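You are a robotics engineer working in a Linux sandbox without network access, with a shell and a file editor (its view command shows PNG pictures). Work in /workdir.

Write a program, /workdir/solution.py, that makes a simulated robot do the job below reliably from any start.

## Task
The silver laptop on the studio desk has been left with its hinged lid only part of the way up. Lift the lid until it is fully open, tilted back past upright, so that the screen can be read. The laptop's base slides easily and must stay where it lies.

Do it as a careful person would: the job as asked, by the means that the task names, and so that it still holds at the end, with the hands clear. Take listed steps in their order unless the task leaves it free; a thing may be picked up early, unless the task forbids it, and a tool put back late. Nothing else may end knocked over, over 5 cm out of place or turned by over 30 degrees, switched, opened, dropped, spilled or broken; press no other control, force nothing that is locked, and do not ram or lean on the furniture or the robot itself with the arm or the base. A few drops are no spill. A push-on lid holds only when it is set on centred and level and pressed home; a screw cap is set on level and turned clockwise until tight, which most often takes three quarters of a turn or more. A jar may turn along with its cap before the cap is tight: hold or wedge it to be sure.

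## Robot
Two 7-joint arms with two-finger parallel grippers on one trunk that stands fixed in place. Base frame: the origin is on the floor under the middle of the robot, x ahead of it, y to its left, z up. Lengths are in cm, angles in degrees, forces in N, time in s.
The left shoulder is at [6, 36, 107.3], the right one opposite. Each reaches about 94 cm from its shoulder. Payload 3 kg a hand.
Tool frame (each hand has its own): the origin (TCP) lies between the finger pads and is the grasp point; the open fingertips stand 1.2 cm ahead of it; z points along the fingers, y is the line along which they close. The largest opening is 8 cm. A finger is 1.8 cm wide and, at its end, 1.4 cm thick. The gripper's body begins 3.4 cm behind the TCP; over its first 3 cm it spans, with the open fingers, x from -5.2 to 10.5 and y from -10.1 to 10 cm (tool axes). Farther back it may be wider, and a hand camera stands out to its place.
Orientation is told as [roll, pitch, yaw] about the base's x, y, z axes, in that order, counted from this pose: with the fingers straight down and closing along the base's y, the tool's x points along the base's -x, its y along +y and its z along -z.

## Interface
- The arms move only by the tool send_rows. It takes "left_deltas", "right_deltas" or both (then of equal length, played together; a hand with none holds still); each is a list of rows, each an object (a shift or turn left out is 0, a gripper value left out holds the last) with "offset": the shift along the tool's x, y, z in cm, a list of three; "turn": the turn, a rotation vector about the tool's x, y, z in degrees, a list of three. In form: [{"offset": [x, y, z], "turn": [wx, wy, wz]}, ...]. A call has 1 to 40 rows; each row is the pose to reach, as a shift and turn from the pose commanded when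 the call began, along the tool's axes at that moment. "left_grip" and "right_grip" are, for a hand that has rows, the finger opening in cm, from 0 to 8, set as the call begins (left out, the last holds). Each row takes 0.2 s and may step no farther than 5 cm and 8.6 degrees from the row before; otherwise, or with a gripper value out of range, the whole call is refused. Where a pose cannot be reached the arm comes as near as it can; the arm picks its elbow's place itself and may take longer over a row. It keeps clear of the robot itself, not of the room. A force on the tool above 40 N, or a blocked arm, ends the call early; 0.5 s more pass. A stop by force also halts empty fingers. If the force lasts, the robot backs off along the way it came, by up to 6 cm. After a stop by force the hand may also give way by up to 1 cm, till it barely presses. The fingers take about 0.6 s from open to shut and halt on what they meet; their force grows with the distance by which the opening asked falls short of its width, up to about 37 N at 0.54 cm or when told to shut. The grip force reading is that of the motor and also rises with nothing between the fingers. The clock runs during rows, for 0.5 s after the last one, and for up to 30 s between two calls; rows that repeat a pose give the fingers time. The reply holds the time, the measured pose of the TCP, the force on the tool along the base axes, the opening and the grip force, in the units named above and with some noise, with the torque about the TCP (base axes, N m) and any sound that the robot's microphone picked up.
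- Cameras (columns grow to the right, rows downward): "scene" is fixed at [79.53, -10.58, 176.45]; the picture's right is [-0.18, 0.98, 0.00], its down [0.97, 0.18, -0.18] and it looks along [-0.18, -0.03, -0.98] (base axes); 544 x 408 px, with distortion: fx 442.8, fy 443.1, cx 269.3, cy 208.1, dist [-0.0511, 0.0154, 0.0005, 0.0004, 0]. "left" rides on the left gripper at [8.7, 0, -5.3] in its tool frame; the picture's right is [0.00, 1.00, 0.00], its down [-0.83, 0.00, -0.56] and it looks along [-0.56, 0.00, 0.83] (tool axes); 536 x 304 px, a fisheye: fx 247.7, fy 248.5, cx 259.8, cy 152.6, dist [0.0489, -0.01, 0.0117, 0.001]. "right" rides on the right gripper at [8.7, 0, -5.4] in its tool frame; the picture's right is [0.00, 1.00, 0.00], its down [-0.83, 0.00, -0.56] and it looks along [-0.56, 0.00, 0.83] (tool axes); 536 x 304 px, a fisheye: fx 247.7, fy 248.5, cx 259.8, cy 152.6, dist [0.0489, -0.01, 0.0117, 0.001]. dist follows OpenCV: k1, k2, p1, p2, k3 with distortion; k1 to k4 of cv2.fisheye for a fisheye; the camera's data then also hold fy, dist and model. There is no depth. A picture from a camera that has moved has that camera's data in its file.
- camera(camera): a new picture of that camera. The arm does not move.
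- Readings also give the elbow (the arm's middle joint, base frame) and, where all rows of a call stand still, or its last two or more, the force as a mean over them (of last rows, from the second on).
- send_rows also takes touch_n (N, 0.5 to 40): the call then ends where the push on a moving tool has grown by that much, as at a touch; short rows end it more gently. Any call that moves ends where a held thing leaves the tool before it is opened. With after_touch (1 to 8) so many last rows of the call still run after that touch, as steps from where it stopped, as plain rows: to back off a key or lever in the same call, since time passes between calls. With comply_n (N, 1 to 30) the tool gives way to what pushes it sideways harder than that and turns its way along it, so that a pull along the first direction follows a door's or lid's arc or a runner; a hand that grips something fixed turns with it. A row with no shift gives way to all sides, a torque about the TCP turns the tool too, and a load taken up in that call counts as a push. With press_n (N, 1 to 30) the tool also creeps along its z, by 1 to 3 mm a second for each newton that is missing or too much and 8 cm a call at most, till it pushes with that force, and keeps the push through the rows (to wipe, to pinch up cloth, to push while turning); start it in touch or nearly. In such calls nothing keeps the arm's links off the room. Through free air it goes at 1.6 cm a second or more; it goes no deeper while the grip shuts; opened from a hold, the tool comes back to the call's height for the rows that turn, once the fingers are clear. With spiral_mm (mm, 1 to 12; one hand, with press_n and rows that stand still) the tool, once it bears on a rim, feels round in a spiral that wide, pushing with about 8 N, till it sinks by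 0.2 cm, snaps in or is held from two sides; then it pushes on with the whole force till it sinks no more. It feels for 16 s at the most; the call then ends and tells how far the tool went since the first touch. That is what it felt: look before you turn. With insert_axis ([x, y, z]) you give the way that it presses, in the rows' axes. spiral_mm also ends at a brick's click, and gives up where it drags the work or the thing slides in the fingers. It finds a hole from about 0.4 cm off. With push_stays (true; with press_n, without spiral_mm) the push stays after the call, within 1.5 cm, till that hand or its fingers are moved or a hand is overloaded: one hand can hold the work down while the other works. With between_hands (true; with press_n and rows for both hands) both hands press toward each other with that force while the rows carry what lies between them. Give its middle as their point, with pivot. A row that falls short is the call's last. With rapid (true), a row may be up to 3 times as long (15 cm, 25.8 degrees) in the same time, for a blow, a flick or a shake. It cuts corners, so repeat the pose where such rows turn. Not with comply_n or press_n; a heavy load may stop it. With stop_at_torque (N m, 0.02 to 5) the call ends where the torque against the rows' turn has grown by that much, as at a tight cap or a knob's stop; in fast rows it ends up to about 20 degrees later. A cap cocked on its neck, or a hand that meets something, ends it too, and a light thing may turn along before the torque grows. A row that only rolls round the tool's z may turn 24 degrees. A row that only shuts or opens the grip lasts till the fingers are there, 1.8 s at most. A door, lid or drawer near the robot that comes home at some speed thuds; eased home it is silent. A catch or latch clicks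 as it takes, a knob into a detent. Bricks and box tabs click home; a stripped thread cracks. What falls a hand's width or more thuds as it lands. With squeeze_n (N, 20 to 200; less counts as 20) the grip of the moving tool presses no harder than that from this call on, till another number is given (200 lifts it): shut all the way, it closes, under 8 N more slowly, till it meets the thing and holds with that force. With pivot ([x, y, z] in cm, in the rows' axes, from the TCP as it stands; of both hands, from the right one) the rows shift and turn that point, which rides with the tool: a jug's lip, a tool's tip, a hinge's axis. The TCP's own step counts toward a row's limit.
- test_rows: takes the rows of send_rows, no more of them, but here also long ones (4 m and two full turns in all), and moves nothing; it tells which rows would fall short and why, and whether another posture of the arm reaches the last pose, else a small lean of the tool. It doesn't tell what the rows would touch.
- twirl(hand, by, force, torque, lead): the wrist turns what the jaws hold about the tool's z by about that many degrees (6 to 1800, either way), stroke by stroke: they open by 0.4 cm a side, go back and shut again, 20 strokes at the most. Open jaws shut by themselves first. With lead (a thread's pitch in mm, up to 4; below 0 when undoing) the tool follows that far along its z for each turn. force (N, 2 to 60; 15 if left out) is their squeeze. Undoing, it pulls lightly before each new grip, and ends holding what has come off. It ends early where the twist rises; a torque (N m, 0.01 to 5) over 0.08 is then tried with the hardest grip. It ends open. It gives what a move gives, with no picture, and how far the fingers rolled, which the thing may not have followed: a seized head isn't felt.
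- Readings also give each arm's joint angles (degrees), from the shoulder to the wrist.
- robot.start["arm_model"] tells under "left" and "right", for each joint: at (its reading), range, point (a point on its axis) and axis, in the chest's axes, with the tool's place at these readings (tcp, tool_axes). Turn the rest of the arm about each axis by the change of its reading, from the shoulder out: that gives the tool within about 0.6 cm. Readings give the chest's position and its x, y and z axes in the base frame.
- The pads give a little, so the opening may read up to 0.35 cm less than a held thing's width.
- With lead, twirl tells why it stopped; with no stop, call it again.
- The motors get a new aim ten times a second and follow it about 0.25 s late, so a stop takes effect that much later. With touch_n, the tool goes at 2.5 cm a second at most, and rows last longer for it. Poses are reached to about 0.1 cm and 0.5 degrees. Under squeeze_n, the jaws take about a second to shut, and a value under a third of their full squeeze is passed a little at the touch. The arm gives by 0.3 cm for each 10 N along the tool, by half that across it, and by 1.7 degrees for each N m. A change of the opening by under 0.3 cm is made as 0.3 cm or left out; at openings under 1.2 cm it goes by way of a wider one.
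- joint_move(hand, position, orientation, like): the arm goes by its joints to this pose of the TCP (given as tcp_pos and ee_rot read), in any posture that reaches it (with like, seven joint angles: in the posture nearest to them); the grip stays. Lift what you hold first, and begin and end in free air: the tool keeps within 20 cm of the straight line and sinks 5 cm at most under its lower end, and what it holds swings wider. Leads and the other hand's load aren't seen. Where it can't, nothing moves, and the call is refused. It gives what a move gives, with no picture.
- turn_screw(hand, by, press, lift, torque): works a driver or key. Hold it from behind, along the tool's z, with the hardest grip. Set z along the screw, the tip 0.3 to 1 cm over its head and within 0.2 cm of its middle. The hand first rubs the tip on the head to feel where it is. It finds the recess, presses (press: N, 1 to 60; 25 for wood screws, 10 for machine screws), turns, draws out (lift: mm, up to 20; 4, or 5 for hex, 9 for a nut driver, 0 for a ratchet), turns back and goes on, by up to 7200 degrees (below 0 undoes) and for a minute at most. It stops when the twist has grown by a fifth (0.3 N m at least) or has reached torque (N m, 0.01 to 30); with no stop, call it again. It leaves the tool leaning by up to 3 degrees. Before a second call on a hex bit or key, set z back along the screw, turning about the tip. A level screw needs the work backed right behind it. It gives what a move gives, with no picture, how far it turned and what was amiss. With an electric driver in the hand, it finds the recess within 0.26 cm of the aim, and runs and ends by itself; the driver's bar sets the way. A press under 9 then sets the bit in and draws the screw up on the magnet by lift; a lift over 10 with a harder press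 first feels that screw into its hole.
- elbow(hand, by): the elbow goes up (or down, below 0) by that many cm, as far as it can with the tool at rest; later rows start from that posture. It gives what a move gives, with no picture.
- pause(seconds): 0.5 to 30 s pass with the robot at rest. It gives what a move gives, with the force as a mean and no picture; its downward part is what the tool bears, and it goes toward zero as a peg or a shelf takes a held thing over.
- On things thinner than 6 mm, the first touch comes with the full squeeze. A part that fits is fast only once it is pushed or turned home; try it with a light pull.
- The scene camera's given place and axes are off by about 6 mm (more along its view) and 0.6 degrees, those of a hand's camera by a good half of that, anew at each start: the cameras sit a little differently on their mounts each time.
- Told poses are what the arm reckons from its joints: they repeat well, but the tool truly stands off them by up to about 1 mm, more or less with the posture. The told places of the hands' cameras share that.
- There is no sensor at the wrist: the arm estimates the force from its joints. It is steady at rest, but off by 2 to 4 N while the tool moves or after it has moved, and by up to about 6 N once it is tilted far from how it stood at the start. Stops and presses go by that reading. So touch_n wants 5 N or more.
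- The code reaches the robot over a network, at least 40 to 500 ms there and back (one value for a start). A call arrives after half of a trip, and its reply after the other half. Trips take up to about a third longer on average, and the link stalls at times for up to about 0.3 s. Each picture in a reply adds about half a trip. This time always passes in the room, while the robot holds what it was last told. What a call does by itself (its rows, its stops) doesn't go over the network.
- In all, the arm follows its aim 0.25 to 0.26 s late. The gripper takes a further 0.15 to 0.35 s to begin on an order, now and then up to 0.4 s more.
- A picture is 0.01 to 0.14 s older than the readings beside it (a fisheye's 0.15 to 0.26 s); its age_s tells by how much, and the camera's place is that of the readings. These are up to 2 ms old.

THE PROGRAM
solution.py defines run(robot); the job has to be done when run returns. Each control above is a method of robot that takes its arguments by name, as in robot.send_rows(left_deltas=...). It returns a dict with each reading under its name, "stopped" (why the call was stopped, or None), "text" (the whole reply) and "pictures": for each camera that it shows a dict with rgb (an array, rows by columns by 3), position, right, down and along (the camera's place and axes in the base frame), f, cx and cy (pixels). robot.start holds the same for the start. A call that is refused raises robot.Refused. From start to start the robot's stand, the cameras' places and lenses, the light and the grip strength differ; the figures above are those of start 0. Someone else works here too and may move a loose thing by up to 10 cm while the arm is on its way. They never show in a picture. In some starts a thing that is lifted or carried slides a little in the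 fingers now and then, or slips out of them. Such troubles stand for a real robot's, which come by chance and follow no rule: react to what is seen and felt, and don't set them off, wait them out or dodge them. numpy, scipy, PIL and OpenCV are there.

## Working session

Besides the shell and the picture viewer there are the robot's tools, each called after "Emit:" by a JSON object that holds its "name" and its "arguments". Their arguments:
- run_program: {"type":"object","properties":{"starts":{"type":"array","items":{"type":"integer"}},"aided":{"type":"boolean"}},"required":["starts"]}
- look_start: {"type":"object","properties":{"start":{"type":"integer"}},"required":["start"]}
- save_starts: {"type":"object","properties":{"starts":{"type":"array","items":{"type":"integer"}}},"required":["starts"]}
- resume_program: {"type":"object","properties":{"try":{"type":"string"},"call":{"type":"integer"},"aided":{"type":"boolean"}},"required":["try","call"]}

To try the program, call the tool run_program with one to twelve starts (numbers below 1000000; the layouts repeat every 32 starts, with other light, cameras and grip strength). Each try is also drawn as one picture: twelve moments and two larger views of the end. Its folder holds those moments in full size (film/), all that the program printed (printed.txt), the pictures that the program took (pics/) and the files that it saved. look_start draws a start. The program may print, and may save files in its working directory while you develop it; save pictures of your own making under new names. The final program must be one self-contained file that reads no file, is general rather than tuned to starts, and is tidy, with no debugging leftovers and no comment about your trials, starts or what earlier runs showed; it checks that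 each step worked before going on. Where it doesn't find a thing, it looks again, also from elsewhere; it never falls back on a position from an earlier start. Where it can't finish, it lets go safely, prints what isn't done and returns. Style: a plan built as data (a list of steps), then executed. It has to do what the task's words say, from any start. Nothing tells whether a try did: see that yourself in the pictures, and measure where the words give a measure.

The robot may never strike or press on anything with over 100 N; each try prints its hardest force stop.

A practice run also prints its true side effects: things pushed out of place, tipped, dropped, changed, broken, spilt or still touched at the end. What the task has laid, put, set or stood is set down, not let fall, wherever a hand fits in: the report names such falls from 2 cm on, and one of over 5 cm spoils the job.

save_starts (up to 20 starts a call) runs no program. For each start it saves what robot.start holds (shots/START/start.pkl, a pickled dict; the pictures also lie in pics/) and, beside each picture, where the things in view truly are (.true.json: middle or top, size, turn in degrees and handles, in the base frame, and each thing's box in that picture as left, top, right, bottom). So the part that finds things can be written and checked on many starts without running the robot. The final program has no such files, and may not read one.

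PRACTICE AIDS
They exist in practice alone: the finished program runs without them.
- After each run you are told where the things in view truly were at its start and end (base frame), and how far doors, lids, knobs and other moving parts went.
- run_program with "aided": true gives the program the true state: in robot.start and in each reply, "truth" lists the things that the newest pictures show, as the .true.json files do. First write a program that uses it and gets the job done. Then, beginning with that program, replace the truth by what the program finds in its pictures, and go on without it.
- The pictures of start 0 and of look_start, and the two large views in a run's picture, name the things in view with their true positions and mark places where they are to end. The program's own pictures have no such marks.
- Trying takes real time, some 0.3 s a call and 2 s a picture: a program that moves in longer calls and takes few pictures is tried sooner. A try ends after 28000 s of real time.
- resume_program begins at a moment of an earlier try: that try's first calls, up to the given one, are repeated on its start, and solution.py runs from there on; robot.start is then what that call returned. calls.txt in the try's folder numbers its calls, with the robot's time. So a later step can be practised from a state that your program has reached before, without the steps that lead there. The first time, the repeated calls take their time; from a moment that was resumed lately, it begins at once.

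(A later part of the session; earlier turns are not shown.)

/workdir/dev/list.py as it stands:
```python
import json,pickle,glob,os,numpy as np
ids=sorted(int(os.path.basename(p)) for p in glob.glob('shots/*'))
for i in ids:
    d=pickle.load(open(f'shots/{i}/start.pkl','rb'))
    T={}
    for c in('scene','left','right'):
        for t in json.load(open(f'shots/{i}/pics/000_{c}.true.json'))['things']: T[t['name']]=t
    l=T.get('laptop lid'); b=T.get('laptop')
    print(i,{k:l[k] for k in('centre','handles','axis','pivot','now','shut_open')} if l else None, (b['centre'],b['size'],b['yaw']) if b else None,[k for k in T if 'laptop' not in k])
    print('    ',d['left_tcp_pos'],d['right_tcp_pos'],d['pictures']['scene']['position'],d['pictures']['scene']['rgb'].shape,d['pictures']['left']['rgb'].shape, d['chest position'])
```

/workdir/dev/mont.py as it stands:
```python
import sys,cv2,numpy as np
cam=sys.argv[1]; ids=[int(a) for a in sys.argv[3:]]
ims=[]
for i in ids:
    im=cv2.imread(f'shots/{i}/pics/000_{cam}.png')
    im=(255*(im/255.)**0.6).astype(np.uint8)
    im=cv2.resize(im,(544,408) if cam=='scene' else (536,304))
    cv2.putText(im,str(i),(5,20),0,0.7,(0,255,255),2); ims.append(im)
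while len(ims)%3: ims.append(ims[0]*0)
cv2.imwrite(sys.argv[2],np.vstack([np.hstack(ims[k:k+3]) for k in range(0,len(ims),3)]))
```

```bash
cd /workdir; python3 dev/list.py | tail -32; cat shots/12/pics/000_*.true.json; python3 dev/mont.py scene dev/m1.png 16 17 18 19 20 21 22 23 24; python3 dev/mont.py right dev/m2.png 16 17 18 19 20 21 22 23 24 25 26 27
```

```text
16 {'centre': [78.9, -2.0, 83.3], 'handles': [[70.0, -2.0, 89.3]], 'axis': [0.0, 1.0, 0.0], 'pivot': [87.7, -2.1, 77.5], 'now': 34.0, 'shut_open': [0.0, 110.0]} None []
     [56.41, 26.82, 116.97] [51.99, -23.54, 117.68] [ 86.84  25.74 174.77] (408, 544, 3) (304, 536, 3) [0.0, -0.01, 107.3]
17 {'centre': [78.9, 3.0, 83.3], 'handles': [[70.0, 3.0, 89.3]], 'axis': [0.0, 1.0, 0.0], 'pivot': [87.7, 2.9, 77.5], 'now': 34.0, 'shut_open': [0.0, 110.0]} None []
     [60.93, 29.78, 122.34] [51.43, -22.07, 116.69] [ 55.39  -7.71 179.49] (408, 544, 3) (304, 536, 3) [0.01, 0.0, 107.3]
18 {'centre': [78.9, -2.0, 83.3], 'handles': [[70.0, -2.0, 89.3]], 'axis': [0.0, 1.0, 0.0], 'pivot': [87.7, -2.1, 77.5], 'now': 34.0, 'shut_open': [0.0, 110.0]} None []
     [62.53, 23.06, 118.76] [59.94, -30.85, 121.01] [ 80.5    2.91 179.78] (408, 544, 3) (304, 536, 3) [0.0, -0.01, 107.3]
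19 {'centre': [78.9, 3.0, 83.3], 'handles': [[70.0, 3.0, 89.3]], 'axis': [0.0, 1.0, 0.0], 'pivot': [87.7, 2.9, 77.5], 'now': 34.0, 'shut_open': [0.0, 110.0]} None []
     [50.69, 23.64, 119.38] [55.71, -19.48, 112.28] [ 90.16  -3.31 176.51] (408, 544, 3) (304, 536, 3) [0.0, 0.01, 107.3]
20 {'centre': [78.9, -2.0, 83.3], 'handles': [[70.0, -2.0, 89.3]], 'axis': [0.0, 1.0, 0.0], 'pivot': [87.7, -2.1, 77.5], 'now': 34.0, 'shut_open': [0.0, 110.0]} None []
     [58.08, 19.51, 120.25] [52.98, -19.74, 118.36] [ 87.54  -0.83 175.68] (408, 544, 3) (304, 536, 3) [-0.01, -0.01, 107.3]
21 {'centre': [78.9, 3.0, 83.3], 'handles': [[70.0, 3.0, 89.3]], 'axis': [0.0, 1.0, 0.0], 'pivot': [87.7, 2.9, 77.5], 'now': 34.0, 'shut_open': [0.0, 110.0]} None []
     [48.98, 23.64, 112.42] [48.14, -21.83, 119.98] [ 84.17   2.93 180.74] (408, 544, 3) (304, 536, 3) [-0.02, -0.0, 107.31]
22 {'centre': [78.9, -2.0, 83.3], 'handles': [[70.0, -2.0, 89.3]], 'axis': [0.0, 1.0, 0.0], 'pivot': [87.7, -2.1, 77.5], 'now': 34.0, 'shut_open': [0.0, 110.0]} None []
     [57.38, 26.21, 116.17] [47.72, -25.25, 111.8] [ 84.64   3.59 179.95] (408, 544, 3) (304, 536, 3) [-0.01, -0.0, 107.28]
23 {'centre': [78.9, 3.0, 83.3], 'handles': [[70.0, 3.0, 89.3]], 'axis': [0.0, 1.0, 0.0], 'pivot': [87.7, 2.9, 77.5], 'now': 34.0, 'shut_open': [0.0, 110.0]} None []
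     [48.19, 20.09, 119.75] [63.8, -19.2, 119.62] [ 84.49 -13.58 177.25] (408, 544, 3) (304, 536, 3) [0.0, -0.01, 107.31]
24 {'centre': [78.9, -2.0, 83.3], 'handles': [[70.0, -2.0, 89.3]], 'axis': [0.0, 1.0, 0.0], 'pivot': [87.7, -2.1, 77.5], 'now': 34.0, 'shut_open': [0.0, 110.0]} None []
     [54.31, 17.36, 121.89] [53.04, -28.25, 115.08] [ 84.45  -4.72 178.56] (408, 544, 3) (304, 536, 3) [0.01, -0.0, 107.3]
25 {'centre': [78.9, -2.0, 83.3], 'handles': [[70.0, -2.0, 89.3]], 'axis': [0.0, 1.0, 0.0], 'pivot': [87.7, -2.1, 77.5], 'now': 34.0, 'shut_open': [0.0, 110.0]} None []
     [49.3, 16.69, 116.62] [58.44, -30.58, 119.03] [ 58.65  -1.5  180.01] (408, 544, 3) (304, 536, 3) [0.01, 0.0, 107.31]
26 {'centre': [78.9, -2.0, 83.3], 'handles': [[70.0, -2.0, 89.3]], 'axis': [0.0, 1.0, 0.0], 'pivot': [87.7, -2.1, 77.5], 'now': 34.0, 'shut_open': [0.0, 110.0]} None []
     [61.39, 17.36, 115.63] [59.05, -33.44, 121.61] [ 90.9  -10.58 176.91] (408, 544, 3) (304, 536, 3) [0.0, 0.0, 107.29]
27 {'centre': [78.9, -2.0, 83.3], 'handles': [[70.0, -2.0, 89.3]], 'axis': [0.0, 1.0, 0.0], 'pivot': [87.7, -2.1, 77.5], 'now': 34.0, 'shut_open': [0.0, 110.0]} None []
     [54.03, 22.19, 115.6] [53.59, -22.72, 114.76] [ 77.59 -10.12 176.96] (408, 544, 3) (304, 536, 3) [0.0, 0.01, 107.3]
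28 {'centre': [78.9, -2.0, 83.3], 'handles': [[70.0, -2.0, 89.3]], 'axis': [0.0, 1.0, 0.0], 'pivot': [87.7, -2.1, 77.5], 'now': 34.0, 'shut_open': [0.0, 110.0]} None []
     [58.93, 26.74, 121.08] [64.74, -24.86, 118.04] [ 98.05   4.18 174.39] (408, 544, 3) (304, 536, 3) [0.0, 0.0, 107.31]
29 {'centre': [78.9, -2.0, 83.3], 'handles': [[70.0, -2.0, 89.3]], 'axis': [0.0, 1.0, 0.0], 'pivot': [87.7, -2.1, 77.5], 'now': 34.0, 'shut_open': [0.0, 110.0]} None []
     [55.57, 18.44, 117.2] [51.21, -20.94, 116.04] [ 79.65   9.74 176.47] (408, 544, 3) (304, 536, 3) [-0.01, -0.01, 107.3]
30 {'centre': [78.9, -2.0, 83.3], 'handles': [[70.0, -2.0, 89.3]], 'axis': [0.0, 1.0, 0.0], 'pivot': [87.7, -2.1, 77.5], 'now': 34.0, 'shut_open': [0.0, 110.0]} None ['computer mouse']
     [60.32, 23.89, 113.46] [50.16, -27.87, 117.25] [ 89.44  11.22 178.19] (408, 544, 3) (304, 536, 3) [-0.01, -0.0, 107.29]
31 {'centre': [78.9, -2.0, 83.3], 'handles': [[70.0, -2.0, 89.3]], 'axis': [0.0, 1.0, 0.0], 'pivot': [87.7, -2.1, 77.5], 'now': 34.0, 'shut_open': [0.0, 110.0]} None []
     [62.88, 24.16, 120.25] [58.35, -31.31, 112.88] [ 60.57 -12.49 179.76] (408, 544, 3) (304, 536, 3) [-0.0, 0.0, 107.31]
{"time_s": 0.0, "things": [{"name": "laptop lid", "centre": [73.9, -2.0, 83.3], "handles": [[65.0, -2.0, 89.3]], "moves": "turns", "axis": [0.0, 1.0, 0.0], "pivot": [82.7, -2.1, 77.5], "now": 34.0, "shut_open": [0.0, 110.0], "box": [21, 66, 229, 148]}, {"name": "computer mouse", "centre": [75.5, 30.5, 77.3], "size": [6.0, 10.5, 2.6], "yaw": -125.0, "tilt": 0, "foot_top_z": [76.0, 78.6], "box": [298, 84, 343, 132]}, {"name": "laptop", "centre": [72.2, -2.0, 76.6], "size": [31.0, 21.5, 1.0], "yaw": -90.0, "tilt": 0, "foot_top_z": [76.0, 77.2], "box": [57, 26, 231, 144]}, {"name": "transport bounce button", "centre":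 [93.9, 18.0, 78.1], "handles": [[93.9, 18.0, 78.3]], "moves": "slides", "axis": [0.16, -0.07, -0.98], "now": -0.0, "shut_open": [0.0, 0.3], "box": [248, 187, 257, 194]}, {"name": "transport click button", "centre": [94.9, 20.4, 78.1], "handles": [[94.9, 20.4, 78.3]], "moves": "slides", "axis": [0.16, -0.07, -0.98], "now": -0.0, "shut_open": [0.0, 0.3], "box": [259, 189, 268, 198]}, {"name": "keyboard number pad plus key", "centre": [78.5, 44.2, 77.0], "handles": [[78.5, 44.2, 77.1]], "moves": "slides", "axis": [0.0, 0.0, -1.0], "now": -0.0, "shut_open": [0.0, 0.2], "box": [379, 122, 390, 131]}, {"name": "transport mark button", "centre": [95.9, 22.8, 78.1], "handles": [[95.9, 22.8, 78.3]], "moves": "slides", "axis": [0.16, -0.07, -0.98], "now": -0.0, "shut_open": [0.0, 0.3], "box": [270, 193, 279, 200]}, {"name": "keyboard number pad 3 key", "centre": [80.8, 44.2, 77.0], "handles": [[80.8, 44.2, 77.1]], "moves": "slides", "axis": [0.0, 0.0, -1.0], "now": -0.0, "shut_open": [0.0, 0.2], "box": [376, 132, 387, 141]}]}{"time_s": 0.0, "things": [{"name": "laptop lid", "centre": [73.9, -2.0, 83.3], "handles": [[65.0, -2.0, 89.3]], "moves": "turns", "axis": [0.0, 1.0, 0.0], "pivot": [82.7, -2.1, 77.5], "now": 34.0, "shut_open": [0.0, 110.0], "box": [294, 65, 472, 136]}, {"name": "computer mouse", "centre": [75.5, 30.5, 77.3], "size": [6.0, 10.5, 2.6], "yaw": -125.0, "tilt": 0, "foot_top_z": [76.0, 78.6], "box": [453, 91, 485, 127]}, {"name": "laptop", "centre": [72.2, -2.0, 76.6], "size": [31.0, 21.5, 1.0], "yaw": -90.0, "tilt": 0, "foot_top_z": [76.0, 77.2], "box": [293, 31, 444, 133]}, {"name": "transport bounce button", "centre": [93.9, 18.0, 78.1], "handles": [[93.9, 18.0, 78.3]], "moves": "slides", "axis": [0.16, -0.07, -0.98], "now": -0.0, "shut_open": [0.0, 0.3]}, {"name":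 "transport click button", "centre": [94.9, 20.4, 78.1], "handles": [[94.9, 20.4, 78.3]], "moves": "slides", "axis": [0.16, -0.07, -0.98], "now": -0.0, "shut_open": [0.0, 0.3]}, {"name": "keyboard number pad plus key", "centre": [78.5, 44.2, 77.0], "handles": [[78.5, 44.2, 77.1]], "moves": "slides", "axis": [0.0, 0.0, -1.0], "now": -0.0, "shut_open": [0.0, 0.2], "box": [492, 120, 499, 127]}, {"name": "transport mark button", "centre": [95.9, 22.8, 78.1], "handles": [[95.9, 22.8, 78.3]], "moves": "slides", "axis": [0.16, -0.07, -0.98], "now": -0.0, "shut_open": [0.0, 0.3]}, {"name": "keyboard number pad 3 key", "centre": [80.8, 44.2, 77.0], "handles": [[80.8, 44.2, 77.1]], "moves": "slides", "axis": [0.0, 0.0, -1.0], "now": -0.0, "shut_open": [0.0, 0.2], "box": [489, 127, 496, 134]}]}{"time_s": 0.0, "things": [{"name": "laptop lid", "centre": [73.9, -2.0, 83.3], "handles": [[65.0, -2.0, 89.3]], "moves": "turns", "axis": [0.0, 1.0, 0.0], "pivot": [82.7, -2.1, 77.5], "now": 34.0, "shut_open": [0.0, 110.0], "box": [173, 195, 353, 339]}, {"name": "computer mouse", "centre": [75.5, 30.5, 77.3], "size": [6.0, 10.5, 2.6], "yaw": -125.0, "tilt": 0, "foot_top_z": [76.0, 78.6], "box": [380, 315, 426, 354]}, {"name": "laptop", "centre": [72.2, -2.0, 76.6], "size": [31.0, 21.5, 1.0], "yaw": -90.0, "tilt": 0, "foot_top_z": [76.0, 77.2], "box": [208, 191, 348, 251]}, {"name": "transport bounce button", "centre": [93.9, 18.0, 78.1], "handles": [[93.9, 18.0, 78.3]], "moves": "slides", "axis": [0.16, -0.07, -0.98], "now": -0.0, "shut_open": [0.0, 0.3], "box": [311, 396, 321, 407]}, {"name": "transport click button", "centre": [94.9, 20.4, 78.1], "handles": [[94.9, 20.4, 78.3]], "moves": "slides", "axis": [0.16, -0.07, -0.98], "now": -0.0, "shut_open": [0.0, 0.3], "box": [321, 405, 331, 416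]}, {"name": "keyboard number pad plus key", "centre": [78.5, 44.2, 77.0], "handles": [[78.5, 44.2, 77.1]], "moves": "slides", "axis": [0.0, 0.0, -1.0], "now": -0.0, "shut_open": [0.0, 0.2], "box": [456, 366, 469, 379]}, {"name": "transport mark button", "centre": [95.9, 22.8, 78.1], "handles": [[95.9, 22.8, 78.3]], "moves": "slides", "axis": [0.16, -0.07, -0.98], "now": -0.0, "shut_open": [0.0, 0.3], "box": [330, 415, 340, 420]}, {"name": "keyboard number pad 3 key", "centre": [80.8, 44.2, 77.0], "handles": [[80.8, 44.2, 77.1]], "moves": "slides", "axis": [0.0, 0.0, -1.0], "now": -0.0, "shut_open": [0.0, 0.2], "box": [453, 378, 465, 390]}]}
```

View /workdir/dev/m1.png

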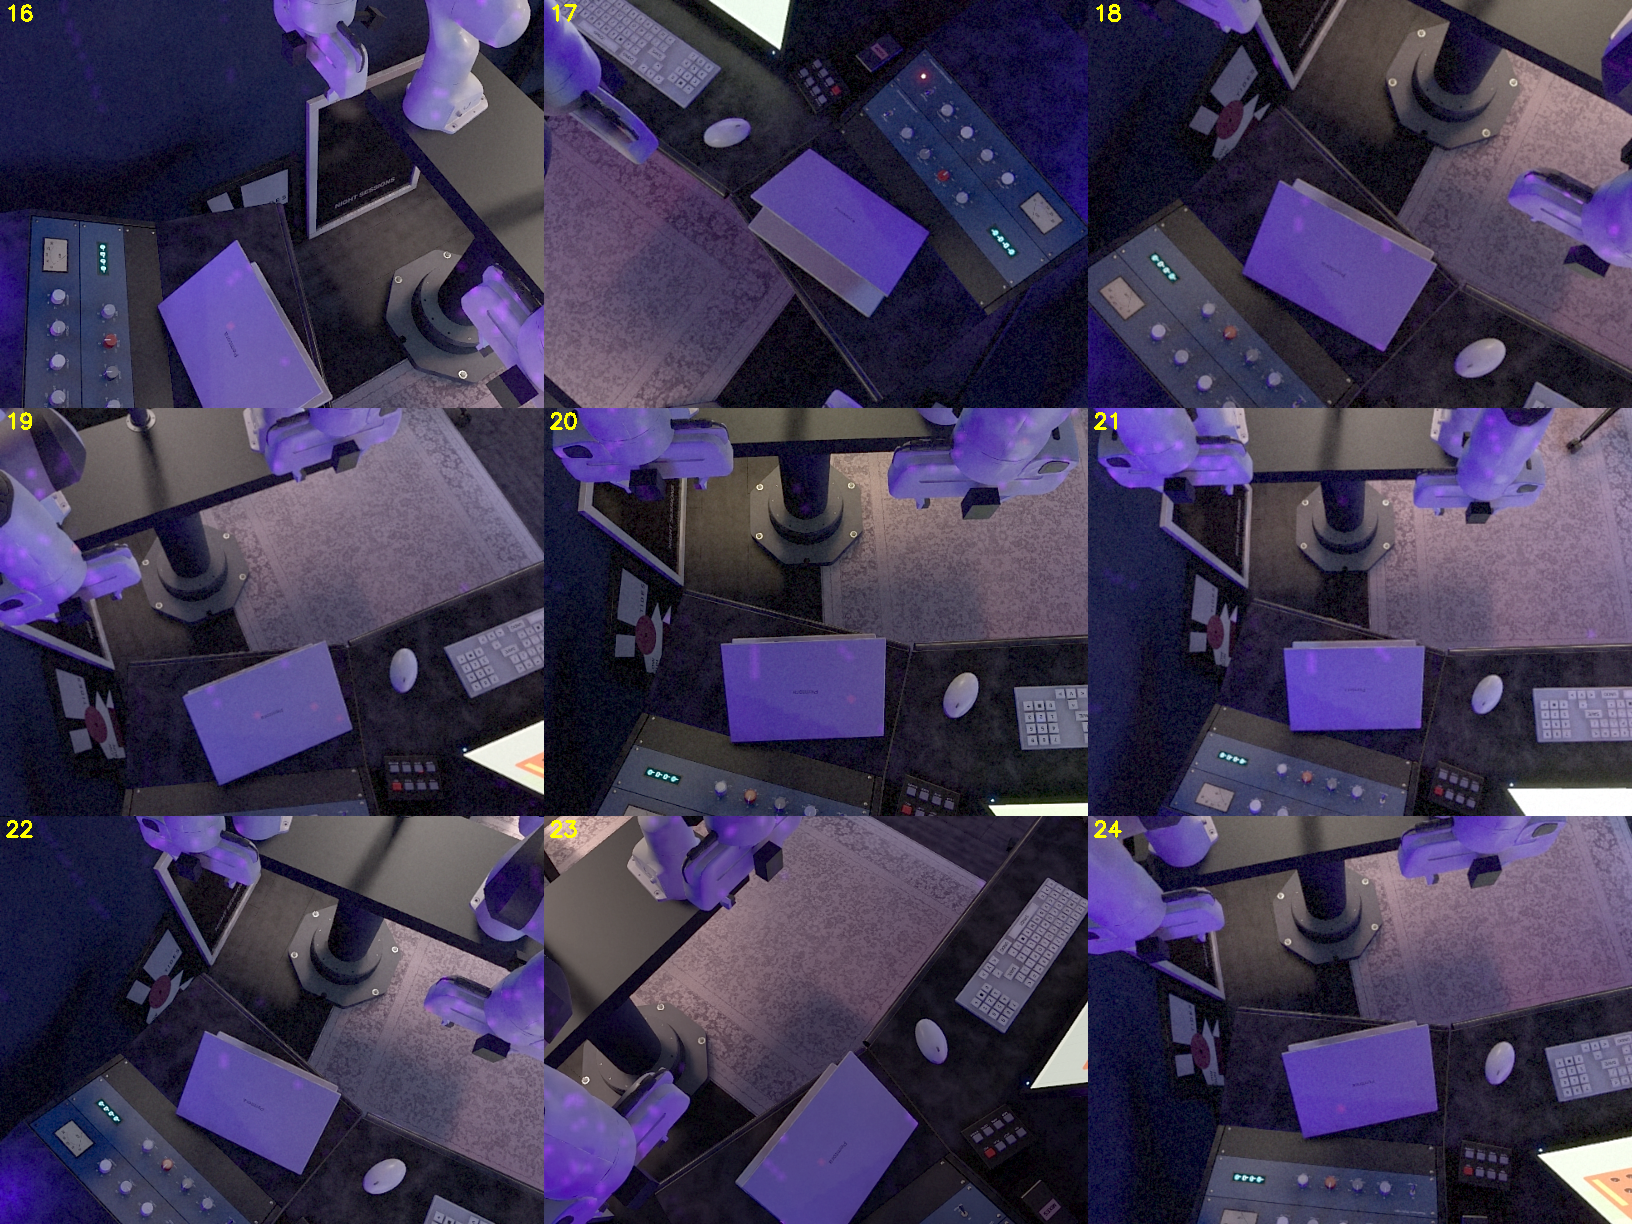

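View /workdir/dev/m2.png

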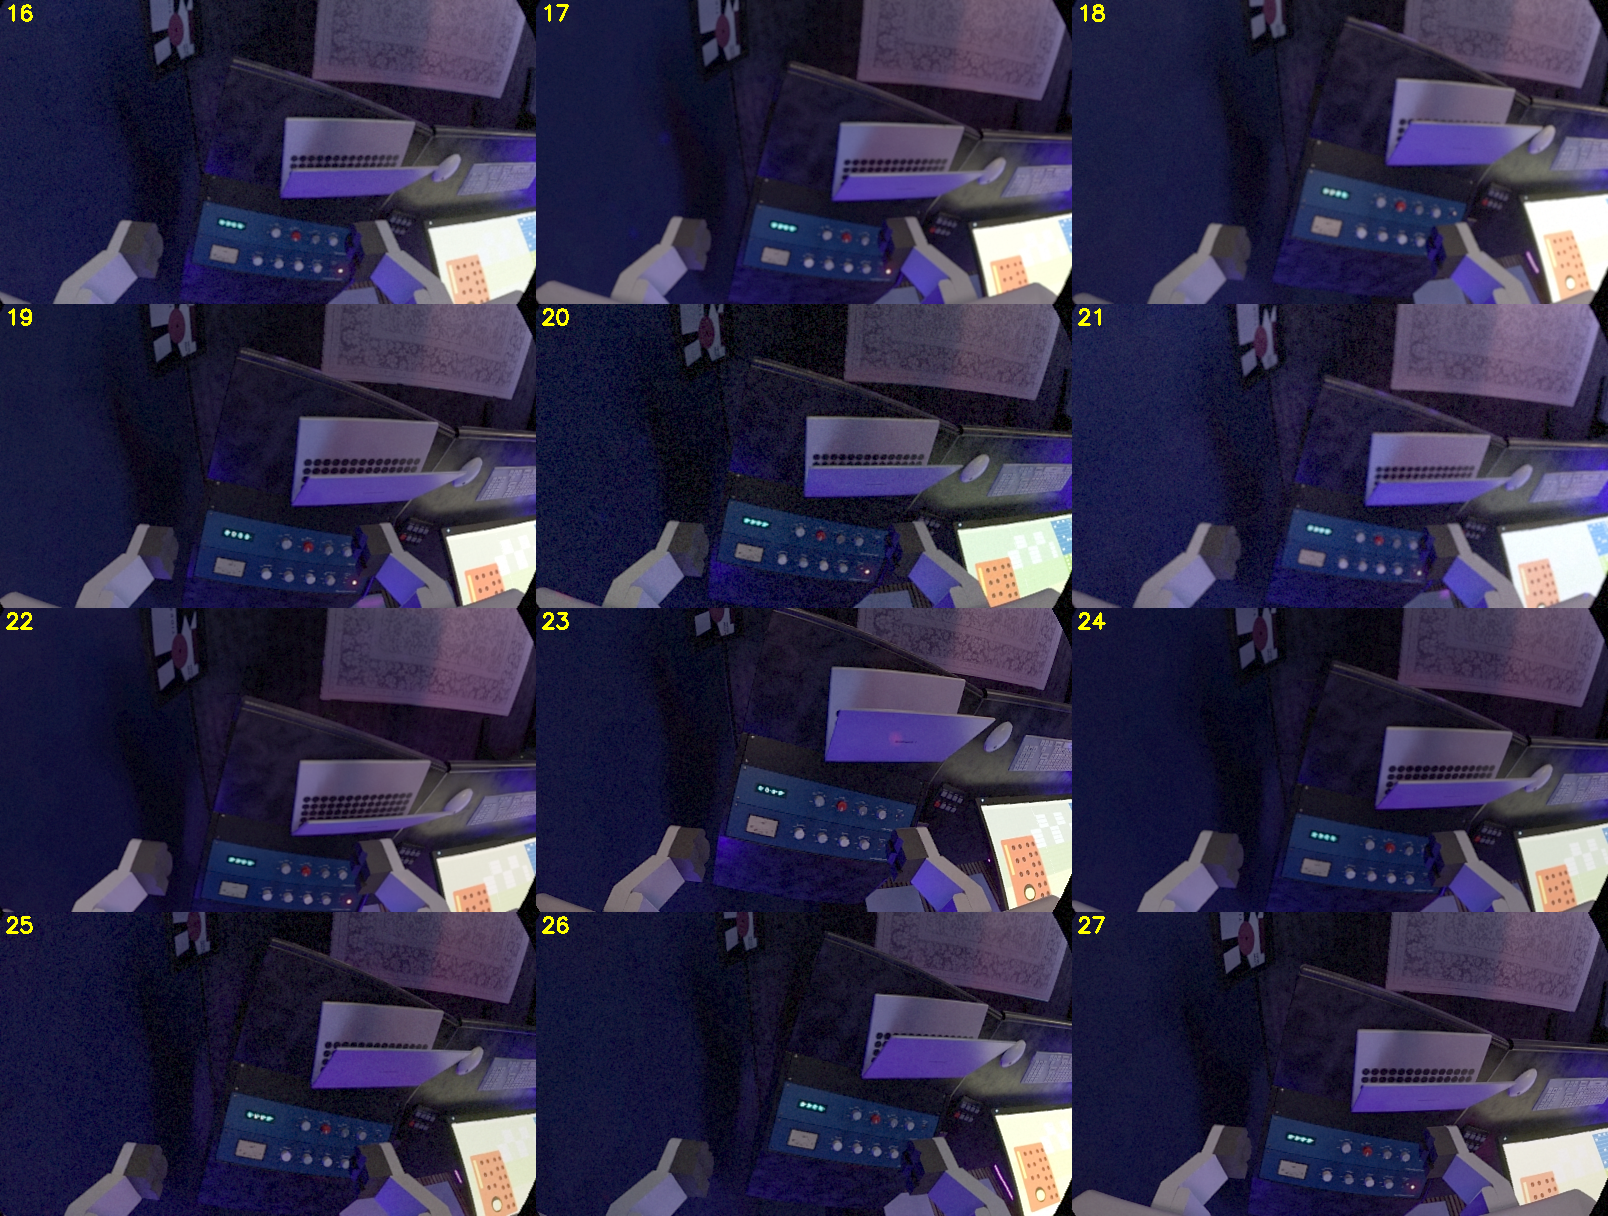

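```bash
cd /workdir; cat > dev/kin.py <<'E'
import pickle,numpy as np
from scipy.spatial.transform import Rotation as Rot
from scipy.optimize import least_squares
d=pickle.load(open('/workdir/shots/0/start.pkl','rb'))
R0=np.diag([-1.,1,-1])
def fk(h,q,pts=False):
    m=d['arm_model'][h]; R=np.eye(3); t=np.zeros(3); P=[]
    for i in range(7):
        a=np.array(m['axis'][i]);a/=np.linalg.norm(a);p=np.array(m['point'][i])
        P.append(R@p+t+[0,0,107.3])
        Ri=Rot.from_rotvec(a*np.radians(q[i]-m['at'][i])).as_matrix()
        t=t+R@(p-Ri@p); R=R@Ri
    p=R@np.array(m['tcp'])+t+[0,0,107.3]; Rt=R@np.array(m['tool_axes']).T
    return (p,Rt,P) if pts else (p,Rt)
def ik(h,p,R,q0):
    m=d['arm_model'][h]; lo,hi=np.array(m['range']).T
    def f(q):
        a,B=fk(h,q); return np.r_[a-p,30*Rot.from_matrix(B@R.T).as_rotvec(),0.002*(q-q0)]
    s=least_squares(f,np.clip(q0,lo+1.1,hi-1.1),bounds=(lo+1,hi-1))
    return s.x,np.linalg.norm(s.fun[:6])
def ori(down,yaw): return Rot.from_euler('xyz',[0,down-90,yaw],degrees=True).as_matrix()@R0
if __name__=='__main__':
  for px,cy in((82.7,-2),(87.7,3)):
    for d0 in (34,45):
        q=np.array(d['arm_model']['right']['at'])
        print('pivot',px,cy,'down0',d0)
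        for th in (34,50,70,90,100,110,114):
            t=np.radians(th); dn=np.interp(th,[34,100],[d0,30]); R=ori(dn,15)
            tip=np.array([px-19*np.cos(t),cy-11,77.5+19*np.sin(t)]); p=tip-R@[-.9,0,1.2]
            q,e=ik('right',p,R,q); print(th,p.round(1),q.round(),round(e,2),fk('right',q,1)[2][3].round())
    q,e=ik('left',np.array([px-20,cy+10,78.5]),ori(63,0),np.array(d['arm_model']['left']['at'])); print('hold',q.round(),e)
E
python3 dev/kin.py
```

```text
pivot 82.7 -2 down0 34
34 [ 65.5 -13.4  88. ] [ 48.  35. -27. 130.   0. -32.  18.] 3.22 [ 25. -20. 129.]
50 [ 69.  -13.4  92. ] [ 40.  33. -20. 127.  -0. -32.  13.] 1.47 [ 26. -23. 129.]
70 [ 74.8 -13.4  95.2] [ 34.  36. -18. 117.  -5. -30.  15.] 0.0 [ 28. -24. 128.]
90 [ 81.3 -13.4  96.3] [ 26.  42. -13. 102.  -9. -24.  17.] 0.0 [ 31. -26. 125.]
100 [ 84.6 -13.4  96. ] [ 22.  47. -11.  94. -11. -20.  17.] 0.0 [ 33. -27. 123.]
110 [ 87.8 -13.4  95.2] [ 18.  53.  -7.  84. -13. -16.  17.] 0.0 [ 35. -27. 120.]
114 [ 89.  -13.4  94.7] [ 17.  55.  -6.  79. -13. -15.  16.] 0.0 [ 36. -28. 119.]
pivot 82.7 -2 down0 45
34 [ 65.5 -13.4  88.3] [ 28.  30.  -4. 131.  12. -26.  -2.] 0.0 [ 27. -26. 131.]
50 [ 69.  -13.4  92.2] [ 27.  29.  -5. 127.  11. -24.  -3.] 0.0 [ 26. -26. 131.]
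70 [ 74.8 -13.4  95.4] [ 23.  33.  -4. 117.   8. -22.  -3.] 0.0 [ 28. -27. 130.]
90 [ 81.3 -13.4  96.4] [ 19.  41.  -2. 103.   5. -21.  -2.] 0.0 [ 31. -27. 126.]
100 [ 84.6 -13.4  96. ] [ 17.  46.  -1.  94.   4. -20.  -2.] 0.0 [ 33. -28. 123.]
110 [ 87.8 -13.4  95.2] [ 16.  52.  -0.  84.   3. -16.  -2.] 0.0 [ 35. -28. 120.]
114 [ 89.  -13.4  94.7] [ 15.  55.   0.  80.   3. -15.  -2.] 0.0 [ 36. -28. 119.]
hold [ 53.  42. -24. 122.   4.  -3.  33.] 0.0016582067685775614
pivot 87.7 3 down0 34
34 [70.5 -8.4 88. ] [ 49.  45. -28. 118.   0. -32.  23.] 0.59 [ 27. -18. 125.]
50 [74.  -8.4 92. ] [ 45.  43. -27. 113.  -3. -29.  23.] 0.0 [ 28. -19. 125.]
70 [79.8 -8.4 95.2] [ 38.  44. -22. 102.  -8. -22.  24.] 0.0 [ 30. -22. 124.]
90 [86.3 -8.4 96.3] [ 28.  52. -15.  84. -11. -14.  23.] 0.0 [ 33. -24. 121.]
100 [89.6 -8.4 96. ] [ 23.  58. -11.  72. -12. -10.  21.] 0.0 [ 35. -25. 117.]
110 [92.8 -8.4 95.2] [ 19.  66.  -5.  57. -12.  -3.  17.] 0.0 [ 37. -26. 112.]
114 [94.  -8.4 94.7] [ 18.  71.  -3.  49. -12.   0.  15.] 0.0 [ 37. -27. 110.]
pivot 87.7 3 down0 45
34 [70.5 -8.4 88.3] [ 37.  37. -12. 118.  13. -18.   2.] 0.0 [ 27. -22. 128.]
50 [74.  -8.4 92.2] [ 35.  37. -12. 113.  11. -17.   2.] 0.0 [ 28. -23. 128.]
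70 [79.8 -8.4 95.4] [ 31.  41. -11. 101.  10. -15.   1.] 0.0 [ 30. -23. 126.]
90 [86.3 -8.4 96.4] [ 26.  51.  -8.  84.   8. -12.   1.] 0.0 [ 33. -24. 121.]
100 [89.6 -8.4 96. ] [ 24.  58.  -7.  73.   7. -10.   1.] 0.0 [ 35. -24. 117.]
110 [92.8 -8.4 95.2] [22. 67. -7. 57.  7. -4.  1.] 0.0 [ 36. -25. 112.]
114 [94.  -8.4 94.7] [21. 72. -7. 49.  6. -0.  2.] 0.0 [ 37. -25. 110.]
hold [ 40.  43. -19. 117.   0.  -2.  29.] 0.0014388324759027791
```

```bash
cd /workdir; cat > dev/lib.py <<'E'
import numpy as np, pickle
from scipy.spatial.transform import Rotation as Rot
R0=np.diag([-1.,1,-1])
def ori(down,yaw): return Rot.from_euler('xyz',[0,down-90,yaw],degrees=True).as_matrix()@R0
class Arms:
    def __init__(s,robot): s.r=robot; s.last=robot.start; s.log=[robot.start]
    def pose(s,h): return np.array(s.last[h+'_tcp_pos'],float), Rot.from_euler('xyz',s.last[h+'_ee_rot'],degrees=True).as_matrix()@R0
    def rows(s,h,way,step=3.,turn=6.):
        p0,R_0=s.pose(h); p,R=p0,R_0; out=[]
        for q,Q in way:
            q=np.array(q,float); w=Rot.from_matrix(R.T@Q).as_rotvec()
            n=max(1,int(np.ceil(max(np.linalg.norm(q-p)/step,np.degrees(np.linalg.norm(w))/turn))))
            for k in range(1,n+1):
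                a=p+(q-p)*k/n; A=R@Rot.from_rotvec(w*k/n).as_matrix()
                out.append({'offset':(R_0.T@(a-p0)).tolist(),'turn':Rot.from_matrix(R_0.T@A).as_rotvec(degrees=True).tolist()})
            p,R=q,Q
        return out
    def go(s,ways,step=3.,turn=6.,rest=0,**kw):
        rs={h:s.rows(h,w,step,turn) for h,w in ways.items()}; n=max(map(len,rs.values()))+rest
        s.last=s.r.send_rows(**{h+'_deltas':r+[r[-1]]*(n-len(r)) for h,r in rs.items()},**kw); s.log.append(s.last); return s.last
    def cam(s,c):
        s.last=s.r.camera(camera=c); s.log.append(s.last); return s.last
    def show(s,tag,h):
        l=s.last; tr={t['name']:t for t in l.get('truth',[])} if isinstance(l.get('truth'),list) else {}
        lid=tr.get('laptop lid',{})
        print(tag,'t',l['t'],l[h+'_tcp_pos'],l[h+'_ee_rot'],'F',l[h+'_contact_force'],'stop',l['stopped'],'q',l[h+'_joint angles'],lid.get('now'),lid.get('pivot'),lid.get('axis'),list(l.get('pictures',{})))
    def save(s): pickle.dump(s.log,open('log.pkl','wb'))
E
cat > dev/e1.py <<'E'
def run(robot):
    A=Arms(robot)
    print(robot.start['truth'])
    T=robot.start['truth']; T=T['things'] if isinstance(T,dict) else T
    lid=[t for t in T if t['name']=='laptop lid'][0]; px,cy,pz=lid['pivot']
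    try:
        r=A.go({'left':[([px-27,cy+20,100],ori(88,-25))],'right':[([px-27,cy-20,100],ori(88,25))]},rest=2,left_grip=8,right_grip=8)
        print(r['text']); A.show('view','right')
        for c in('left','right'): A.cam(c); A.show(c,c)
        A.go({'left':[([px-27,cy+28,108],ori(88,-25))]})
        def at(th,r=19.,off=0):
            t=np.radians(th); R=ori(np.interp(th,[34,100],[45,30]),15)
            tip=np.array([px-r*np.cos(t)-off*np.sin(t),cy-10,pz+r*np.sin(t)-off*np.cos(t)]); return tip-R@[-.9,0,1.2],R
        A.go({'right':[at(34,26,2.5)]},right_grip=0); A.show('pre','right'); A.cam('right')
        A.go({'right':[at(34,19,2.5)]},step=1.5,rest=3); A.show('in','right')
        prev=28
        for th in list(range(30,44,3))+list(range(48,104,8))+list(range(102,114,2)):
            A.go({'right':[at(a) for a in np.linspace(prev,th,4)[1:]]},step=.7,rest=3); prev=th; A.show(f'arc {th}','right')
            if 'truth' not in A.last or not A.last['truth']: A.cam('scene'); A.show('  sc','right')
            if np.linalg.norm(A.last['right_contact_force'])>14: break
        p,R=A.pose('right')
        A.go({'right':[(p+[-12,0,4],R)]})
        A.go({'left':[([px-27,cy+20,105],ori(88,-25))],'right':[([px-27,cy-20,105],ori(88,25))]},rest=2,left_grip=8,right_grip=8)
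        for c in('left','right','scene'): A.cam(c); A.show(c,'right')
    finally: A.save()
E
cat dev/lib.py dev/e1.py > solution.py
```

```text
(no output)
```

Emit:
{"name": "run_program", "arguments": {"starts": [0], "aided": true}}

```text
start 0: the program crashed; ended at 3 s after 2 calls; force stops 0; side effects: none; picture: runs/004_start0/film.png
truly, at the start (base frame, cm): laptop lid middle [73.9, -2.0, 83.3], turned to 34.0 degrees (shut 0.0, open 110.0)
truly, at the end (base frame, cm): laptop lid middle [73.9, -2.0, 83.3], turned to 34.0 degrees (shut 0.0, open 110.0); computer mouse middle [75.5, 30.5, 77.3], turned -125.0 degrees; laptop middle [72.2, -2.0, 76.6], turned -90.0 degrees; equaliser air knob middle [91.4, -18.7, 82.1], turned to 135.0 degrees (shut 0.0, open 270.0); keyboard number pad plus key middle [78.5, 44.2, 77.0], slid to -0.0 (shut 0.0, open 0.2); equaliser bite knob middle [93.1, -13.2, 82.1], turned to 135.0 degrees (shut 0.0, open 270.0); keyboard number pad 3 key middle [80.8, 44.2, 77.0], slid to -0.0 (shut 0.0, open 0.2); keyboard number pad point key middle [78.5, 46.6, 77.0], slid to -0.0 (shut 0.0, open 0.2); transport bounce button middle [93.9, 18.0, 78.1], slid to -0.0 (shut 0.0, open 0.3); keyboard number pad 6 key middle [83.1, 44.2, 77.0], slid to -0.0 (shut 0.0, open 0.2); compressor makeup knob middle [98.1, -23.5, 86.6], turned to 0.0 degrees (shut 0.0, open 270.0); keyboard number pad 2 key middle [80.8, 46.6, 77.0], slid to -0.0 (shut 0.0, open 0.2); transport click button middle [94.9, 20.4, 78.1], slid to -0.0 (shut 0.0, open 0.3); keyboard number pad 0 key middle [78.6, 49.0, 77.0], slid to -0.0 (shut 0.0, open 0.2)
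truly, parts that move: laptop lid turns from 0 (shut) to 110 (open) degrees: 34 at the start, 34 to 34 on the way, 34 at the end; equaliser air knob turns from 0 (shut) to 270 (open) degrees: 135 at the start, 135 to 135 on the way, 135 at the end; keyboard number pad plus key slides from 0 (shut) to 2 (open) mm: -0 at the start, -0 to -0 on the way, -0 at the end; equaliser bite knob turns from 0 (shut) to 270 (open) degrees: 135 at the start, 135 to 135 on the way, 135 at the end; keyboard number pad 3 key slides from 0 (shut) to 2 (open) mm: -0 at the start, -0 to -0 on the way, -0 at the end; keyboard number pad point key slides from 0 (shut) to 2 (open) mm: -0 at the start, -0 to -0 on the way, -0 at the end; transport bounce button slides from 0 (shut) to 3 (open) mm: -0 at the start, -0 to -0 on the way, -0 at the end; keyboard number pad 6 key slides from 0 (shut) to 2 (open) mm: -0 at the start, -0 to -0 on the way, -0 at the end
[{'name': 'laptop lid', 'centre': [73.9, -2.0, 83.3], 'handles': [[65.0, -2.0, 89.3]], 'moves': 'turns', 'axis': [0.0, 1.0, 0.0], 'pivot': [82.7, -2.1, 77.5], 'now': 34.0, 'shut_open': [0.0, 110.0]}]
t: 2.5
left_tcp_pos: [55.7, 17.91, 99.94]
left_ee_rot: [0.1, -1.9, -24.9]
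left_contact_force: [0.5, 2.1, -1.4]
left_mean force: [0.18, 2.22, -1.23]
left_ft_torque: [-0.39, 0.3, 0.01]
left_width: 8.0
left_grip_force: 0.2
left_joint angles: [15.1, 0.8, 4.9, 129.3, 0.1, 47.9, -5.0]
left_elbow: [14.2, 33.1, 138.81]
right_tcp_pos: [55.62, -22.09, 100.0]
right_ee_rot: [0.0, -2.0, 25.0]
right_contact_force: [1.4, -0.5, 1.7]
right_mean force: [1.68, -0.49, 1.48]
right_ft_torque: [-0.05, -0.17, 0.13]
right_width: 8.0
right_grip_force: 0.0
right_joint angles: [8.9, -1.4, 6.7, 131.9, 0.7, 47.4, -9.9]
right_elbow: [13.2, -33.9, 139.1]
left joints allow a turn about the tool's z of: [200.0, -120.0]
right joints allow a turn about the tool's z of: [120.0, -190.0]
chest position: [0.0, 0.02, 107.31]
chest axes: [[1.0, 0.0, -0.0001], [0.0, 1.0, 0.0], [0.0001, 0.0, 1.0]]
view t 2.5 [55.62, -22.09, 100.0] [0.0, -2.0, 25.0] F [1.4, -0.5, 1.7] stop None q [8.9, -1.4, 6.7, 131.9, 0.7, 47.4, -9.9] 34.0 [82.7, -2.1, 77.5] [0.0, 1.0, 0.0] []
Traceback (most recent call last):
  File "solution.py", line 36, in run
    for c in('left','right'): A.cam(c); A.show(c,c)
                                        ~~~~~~^^^^^
  File "solution.py", line 26, in show
    print(tag,'t',l['t'],l[h+'_tcp_pos'],l[h+'_ee_rot'],'F',l[h+'_contact_force'],'stop',l['stopped'],'q',l[h+'_joint angles'],lid.get('now'),lid.get('pivot'),lid.get('axis'),list(l.get('pictures',{})))
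                  ~^^^^^
KeyError: 't'
```

```bash
cd /workdir; ls -R runs/004_start0; python3 -c "
import pickle
L=pickle.load(open('runs/004_start0/log.pkl','rb'))
print(L[-1].keys(), L[-1]['text'], L[1].keys())
"; sed -i 's/s.last=s.r.camera(camera=c); s.log.append(s.last); return s.last/r=s.r.camera(camera=c); s.log.append(r); s.last={**s.last,**r}; return r/' dev/lib.py; cat dev/lib.py dev/e1.py > solution.py
```

```text
runs/004_start0:
calls.txt
film
film.png
log.pkl
pics
printed.txt
solution.py

runs/004_start0/film:
00_0s.png
01_0s.png
02_0s.png
03_0s.png
04_0s.png
05_0s.png
06_3s.png
07_3s.png
08_3s.png
09_3s.png
10_3s.png
11_3s.png

runs/004_start0/pics:
000_left.json
000_left.png
000_right.json
000_right.png
000_scene.json
000_scene.png
002_left.json
002_left.png
dict_keys(['stopped', 'text', 'taken', 'truth', 'pictures']) taken dict_keys(['stopped', 'text', 't', 'left_tcp_pos', 'left_ee_rot', 'left_contact_force', 'left_mean force', 'left_ft_torque', 'left_width', 'left_grip_force', 'left_joint angles', 'left_elbow', 'right_tcp_pos', 'right_ee_rot', 'right_contact_force', 'right_mean force', 'right_ft_torque', 'right_width', 'right_grip_force', 'right_joint angles', 'right_elbow', "left joints allow a turn about the tool's z of", "right joints allow a turn about the tool's z of", 'chest position', 'chest axes', 'truth', 'pictures'])
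```

Emit:
{"name": "run_program", "arguments": {"starts": [0], "aided": true}}

```text
start 0: the program ran to its end; ended at 58 s after 30 calls; force stops 0; side effects: none; picture: runs/005_start0/film.png
truly, at the start (base frame, cm): laptop lid middle [73.9, -2.0, 83.3], turned to 34.0 degrees (shut 0.0, open 110.0)
truly, at the end (base frame, cm): laptop lid middle [86.3, -2.0, 87.3], turned to 109.9 degrees (shut 0.0, open 110.0); computer mouse middle [75.5, 30.5, 77.3], turned -125.0 degrees; laptop middle [72.2, -2.0, 76.6], turned -90.0 degrees; equaliser air knob middle [91.4, -18.7, 82.1], turned to 135.0 degrees (shut 0.0, open 270.0); keyboard number pad plus key middle [78.5, 44.2, 77.0], slid to -0.0 (shut 0.0, open 0.2); equaliser bite knob middle [93.1, -13.2, 82.1], turned to 135.0 degrees (shut 0.0, open 270.0)
truly, parts that move: laptop lid turns from 0 (shut) to 110 (open) degrees: 34 at the start, 34 to 110 on the way, 109.9 at the end; equaliser air knob turns from 0 (shut) to 270 (open) degrees: 135 at the start, 135 to 135 on the way, 135 at the end; keyboard number pad plus key slides from 0 (shut) to 2 (open) mm: -0 at the start, -0 to -0 on the way, -0 at the end; equaliser bite knob turns from 0 (shut) to 270 (open) degrees: 135 at the start, 135 to 135 on the way, 135 at the end; keyboard number pad 3 key slides from 0 (shut) to 2 (open) mm: -0 at the start, -0 to -0 on the way, -0 at the end; keyboard number pad point key slides from 0 (shut) to 2 (open) mm: -0 at the start, -0 to -0 on the way, -0 at the end; transport bounce button slides from 0 (shut) to 3 (open) mm: -0 at the start, -0 to -0 on the way, -0 at the end; keyboard number pad 6 key slides from 0 (shut) to 2 (open) mm: -0 at the start, -0 to -0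 on the way, -0 at the end
0.3, -51.8, 14.9] F [-0.6, -3.3, -3.5] stop None q [50.9, 38.5, -42.6, 116.0, -36.6, -25.2, 54.1] 65.8 [82.7, -2.0, 77.5] [0.0, 1.0, -0.01] []
arc 72 t 31.3 [75.29, -12.46, 95.57] [0.0, -53.7, 15.1] F [-1.4, -3.6, -1.8] stop None q [47.0, 39.9, -40.0, 111.1, -37.4, -24.8, 54.4] 73.4 [82.7, -2.0, 77.5] [0.0, 1.0, -0.01] []
arc 80 t 33.9 [78.02, -12.48, 96.17] [0.1, -55.6, 15.3] F [-0.2, -1.5, -2.7] stop None q [42.3, 42.2, -36.8, 105.1, -38.3, -24.3, 54.7] 82.0 [82.7, -2.0, 77.5] [0.0, 1.0, -0.01] []
arc 88 t 36.6 [80.53, -12.46, 96.41] [0.1, -57.3, 14.8] F [-0.3, -1.9, -1.0] stop None q [39.1, 45.2, -34.8, 99.2, -37.6, -23.4, 54.9] 89.6 [82.7, -2.0, 77.5] [0.0, 1.0, -0.01] []
arc 96 t 39.2 [83.25, -12.51, 96.27] [-0.1, -58.9, 15.0] F [-0.6, -0.9, -1.4] stop None q [34.8, 48.7, -31.6, 92.1, -37.9, -22.2, 54.9] 97.8 [82.7, -2.0, 77.5] [0.0, 1.0, -0.01] []
arc 102 t 41.2 [85.22, -12.51, 95.96] [-0.4, -60.4, 15.1] F [-0.3, -0.8, 0.4] stop None q [32.1, 52.1, -29.9, 86.4, -37.3, -21.5, 54.7] 103.9 [82.7, -2.0, 77.5] [0.0, 1.0, -0.01] []
arc 104 t 43.2 [85.86, -12.53, 95.78] [-0.4, -59.9, 15.5] F [0.7, -3.6, 1.5] stop None q [29.0, 52.4, -26.3, 83.9, -39.9, -19.8, 54.7] 105.9 [82.7, -2.0, 77.4] [0.0, 1.0, -0.01] []
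arc 106 t 45.3 [86.52, -12.49, 95.58] [0.7, -59.9, 14.5] F [0.0, -4.6, 0.1] stop None q [26.9, 53.2, -24.0, 81.7, -40.8, -18.8, 54.7] 107.9 [82.7, -2.0, 77.4] [0.0, 1.0, -0.01] []
arc 108 t 47.3 [87.13, -12.46, 95.38] [-0.4, -60.0, 15.4] F [-0.8, -2.6, 1.3] stop None q [25.8, 54.2, -22.8, 79.6, -41.3, -17.7, 54.3] 109.9 [82.7, -2.0, 77.4] [0.0, 1.0, -0.01] []
arc 110 t 49.3 [87.65, -12.45, 95.24] [0.7, -60.1, 14.4] F [-4.1, -2.5, 2.4] stop None q [24.0, 55.0, -20.7, 77.7, -41.9, -16.9, 54.1] 110.0 [82.7, -2.0, 77.5] [0.0, 1.0, -0.01] []
arc 112 t 51.3 [88.4, -12.46, 94.95] [-0.3, -60.1, 15.2] F [-2.8, -2.7, 2.1] stop None q [22.4, 56.3, -18.8, 75.1, -42.5, -15.5, 53.3] 110.0 [82.8, -2.0, 77.5] [0.0, 1.0, -0.01] []
left t 56.6 [55.56, -22.1, 105.06] [0.0, -1.7, 24.8] F [1.9, -0.2, 0.6] stop None q [-32.4, -7.5, 46.9, 128.1, 7.0, 55.6, -14.3] 109.9 [82.7, -2.0, 77.4] [0.0, 1.0, -0.01] ['left']
right t 56.6 [55.56, -22.1, 105.06] [0.0, -1.7, 24.8] F [1.9, -0.2, 0.6] stop None q [-32.4, -7.5, 46.9, 128.1, 7.0, 55.6, -14.3] 109.9 [82.7, -2.0, 77.4] [0.0, 1.0, -0.01] ['right']
scene t 56.6 [55.56, -22.1, 105.06] [0.0, -1.7, 24.8] F [1.9, -0.2, 0.6] stop None q [-32.4, -7.5, 46.9, 128.1, 7.0, 55.6, -14.3] 109.9 [82.7, -2.0, 77.4] [0.0, 1.0, -0.01] ['scene']
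```

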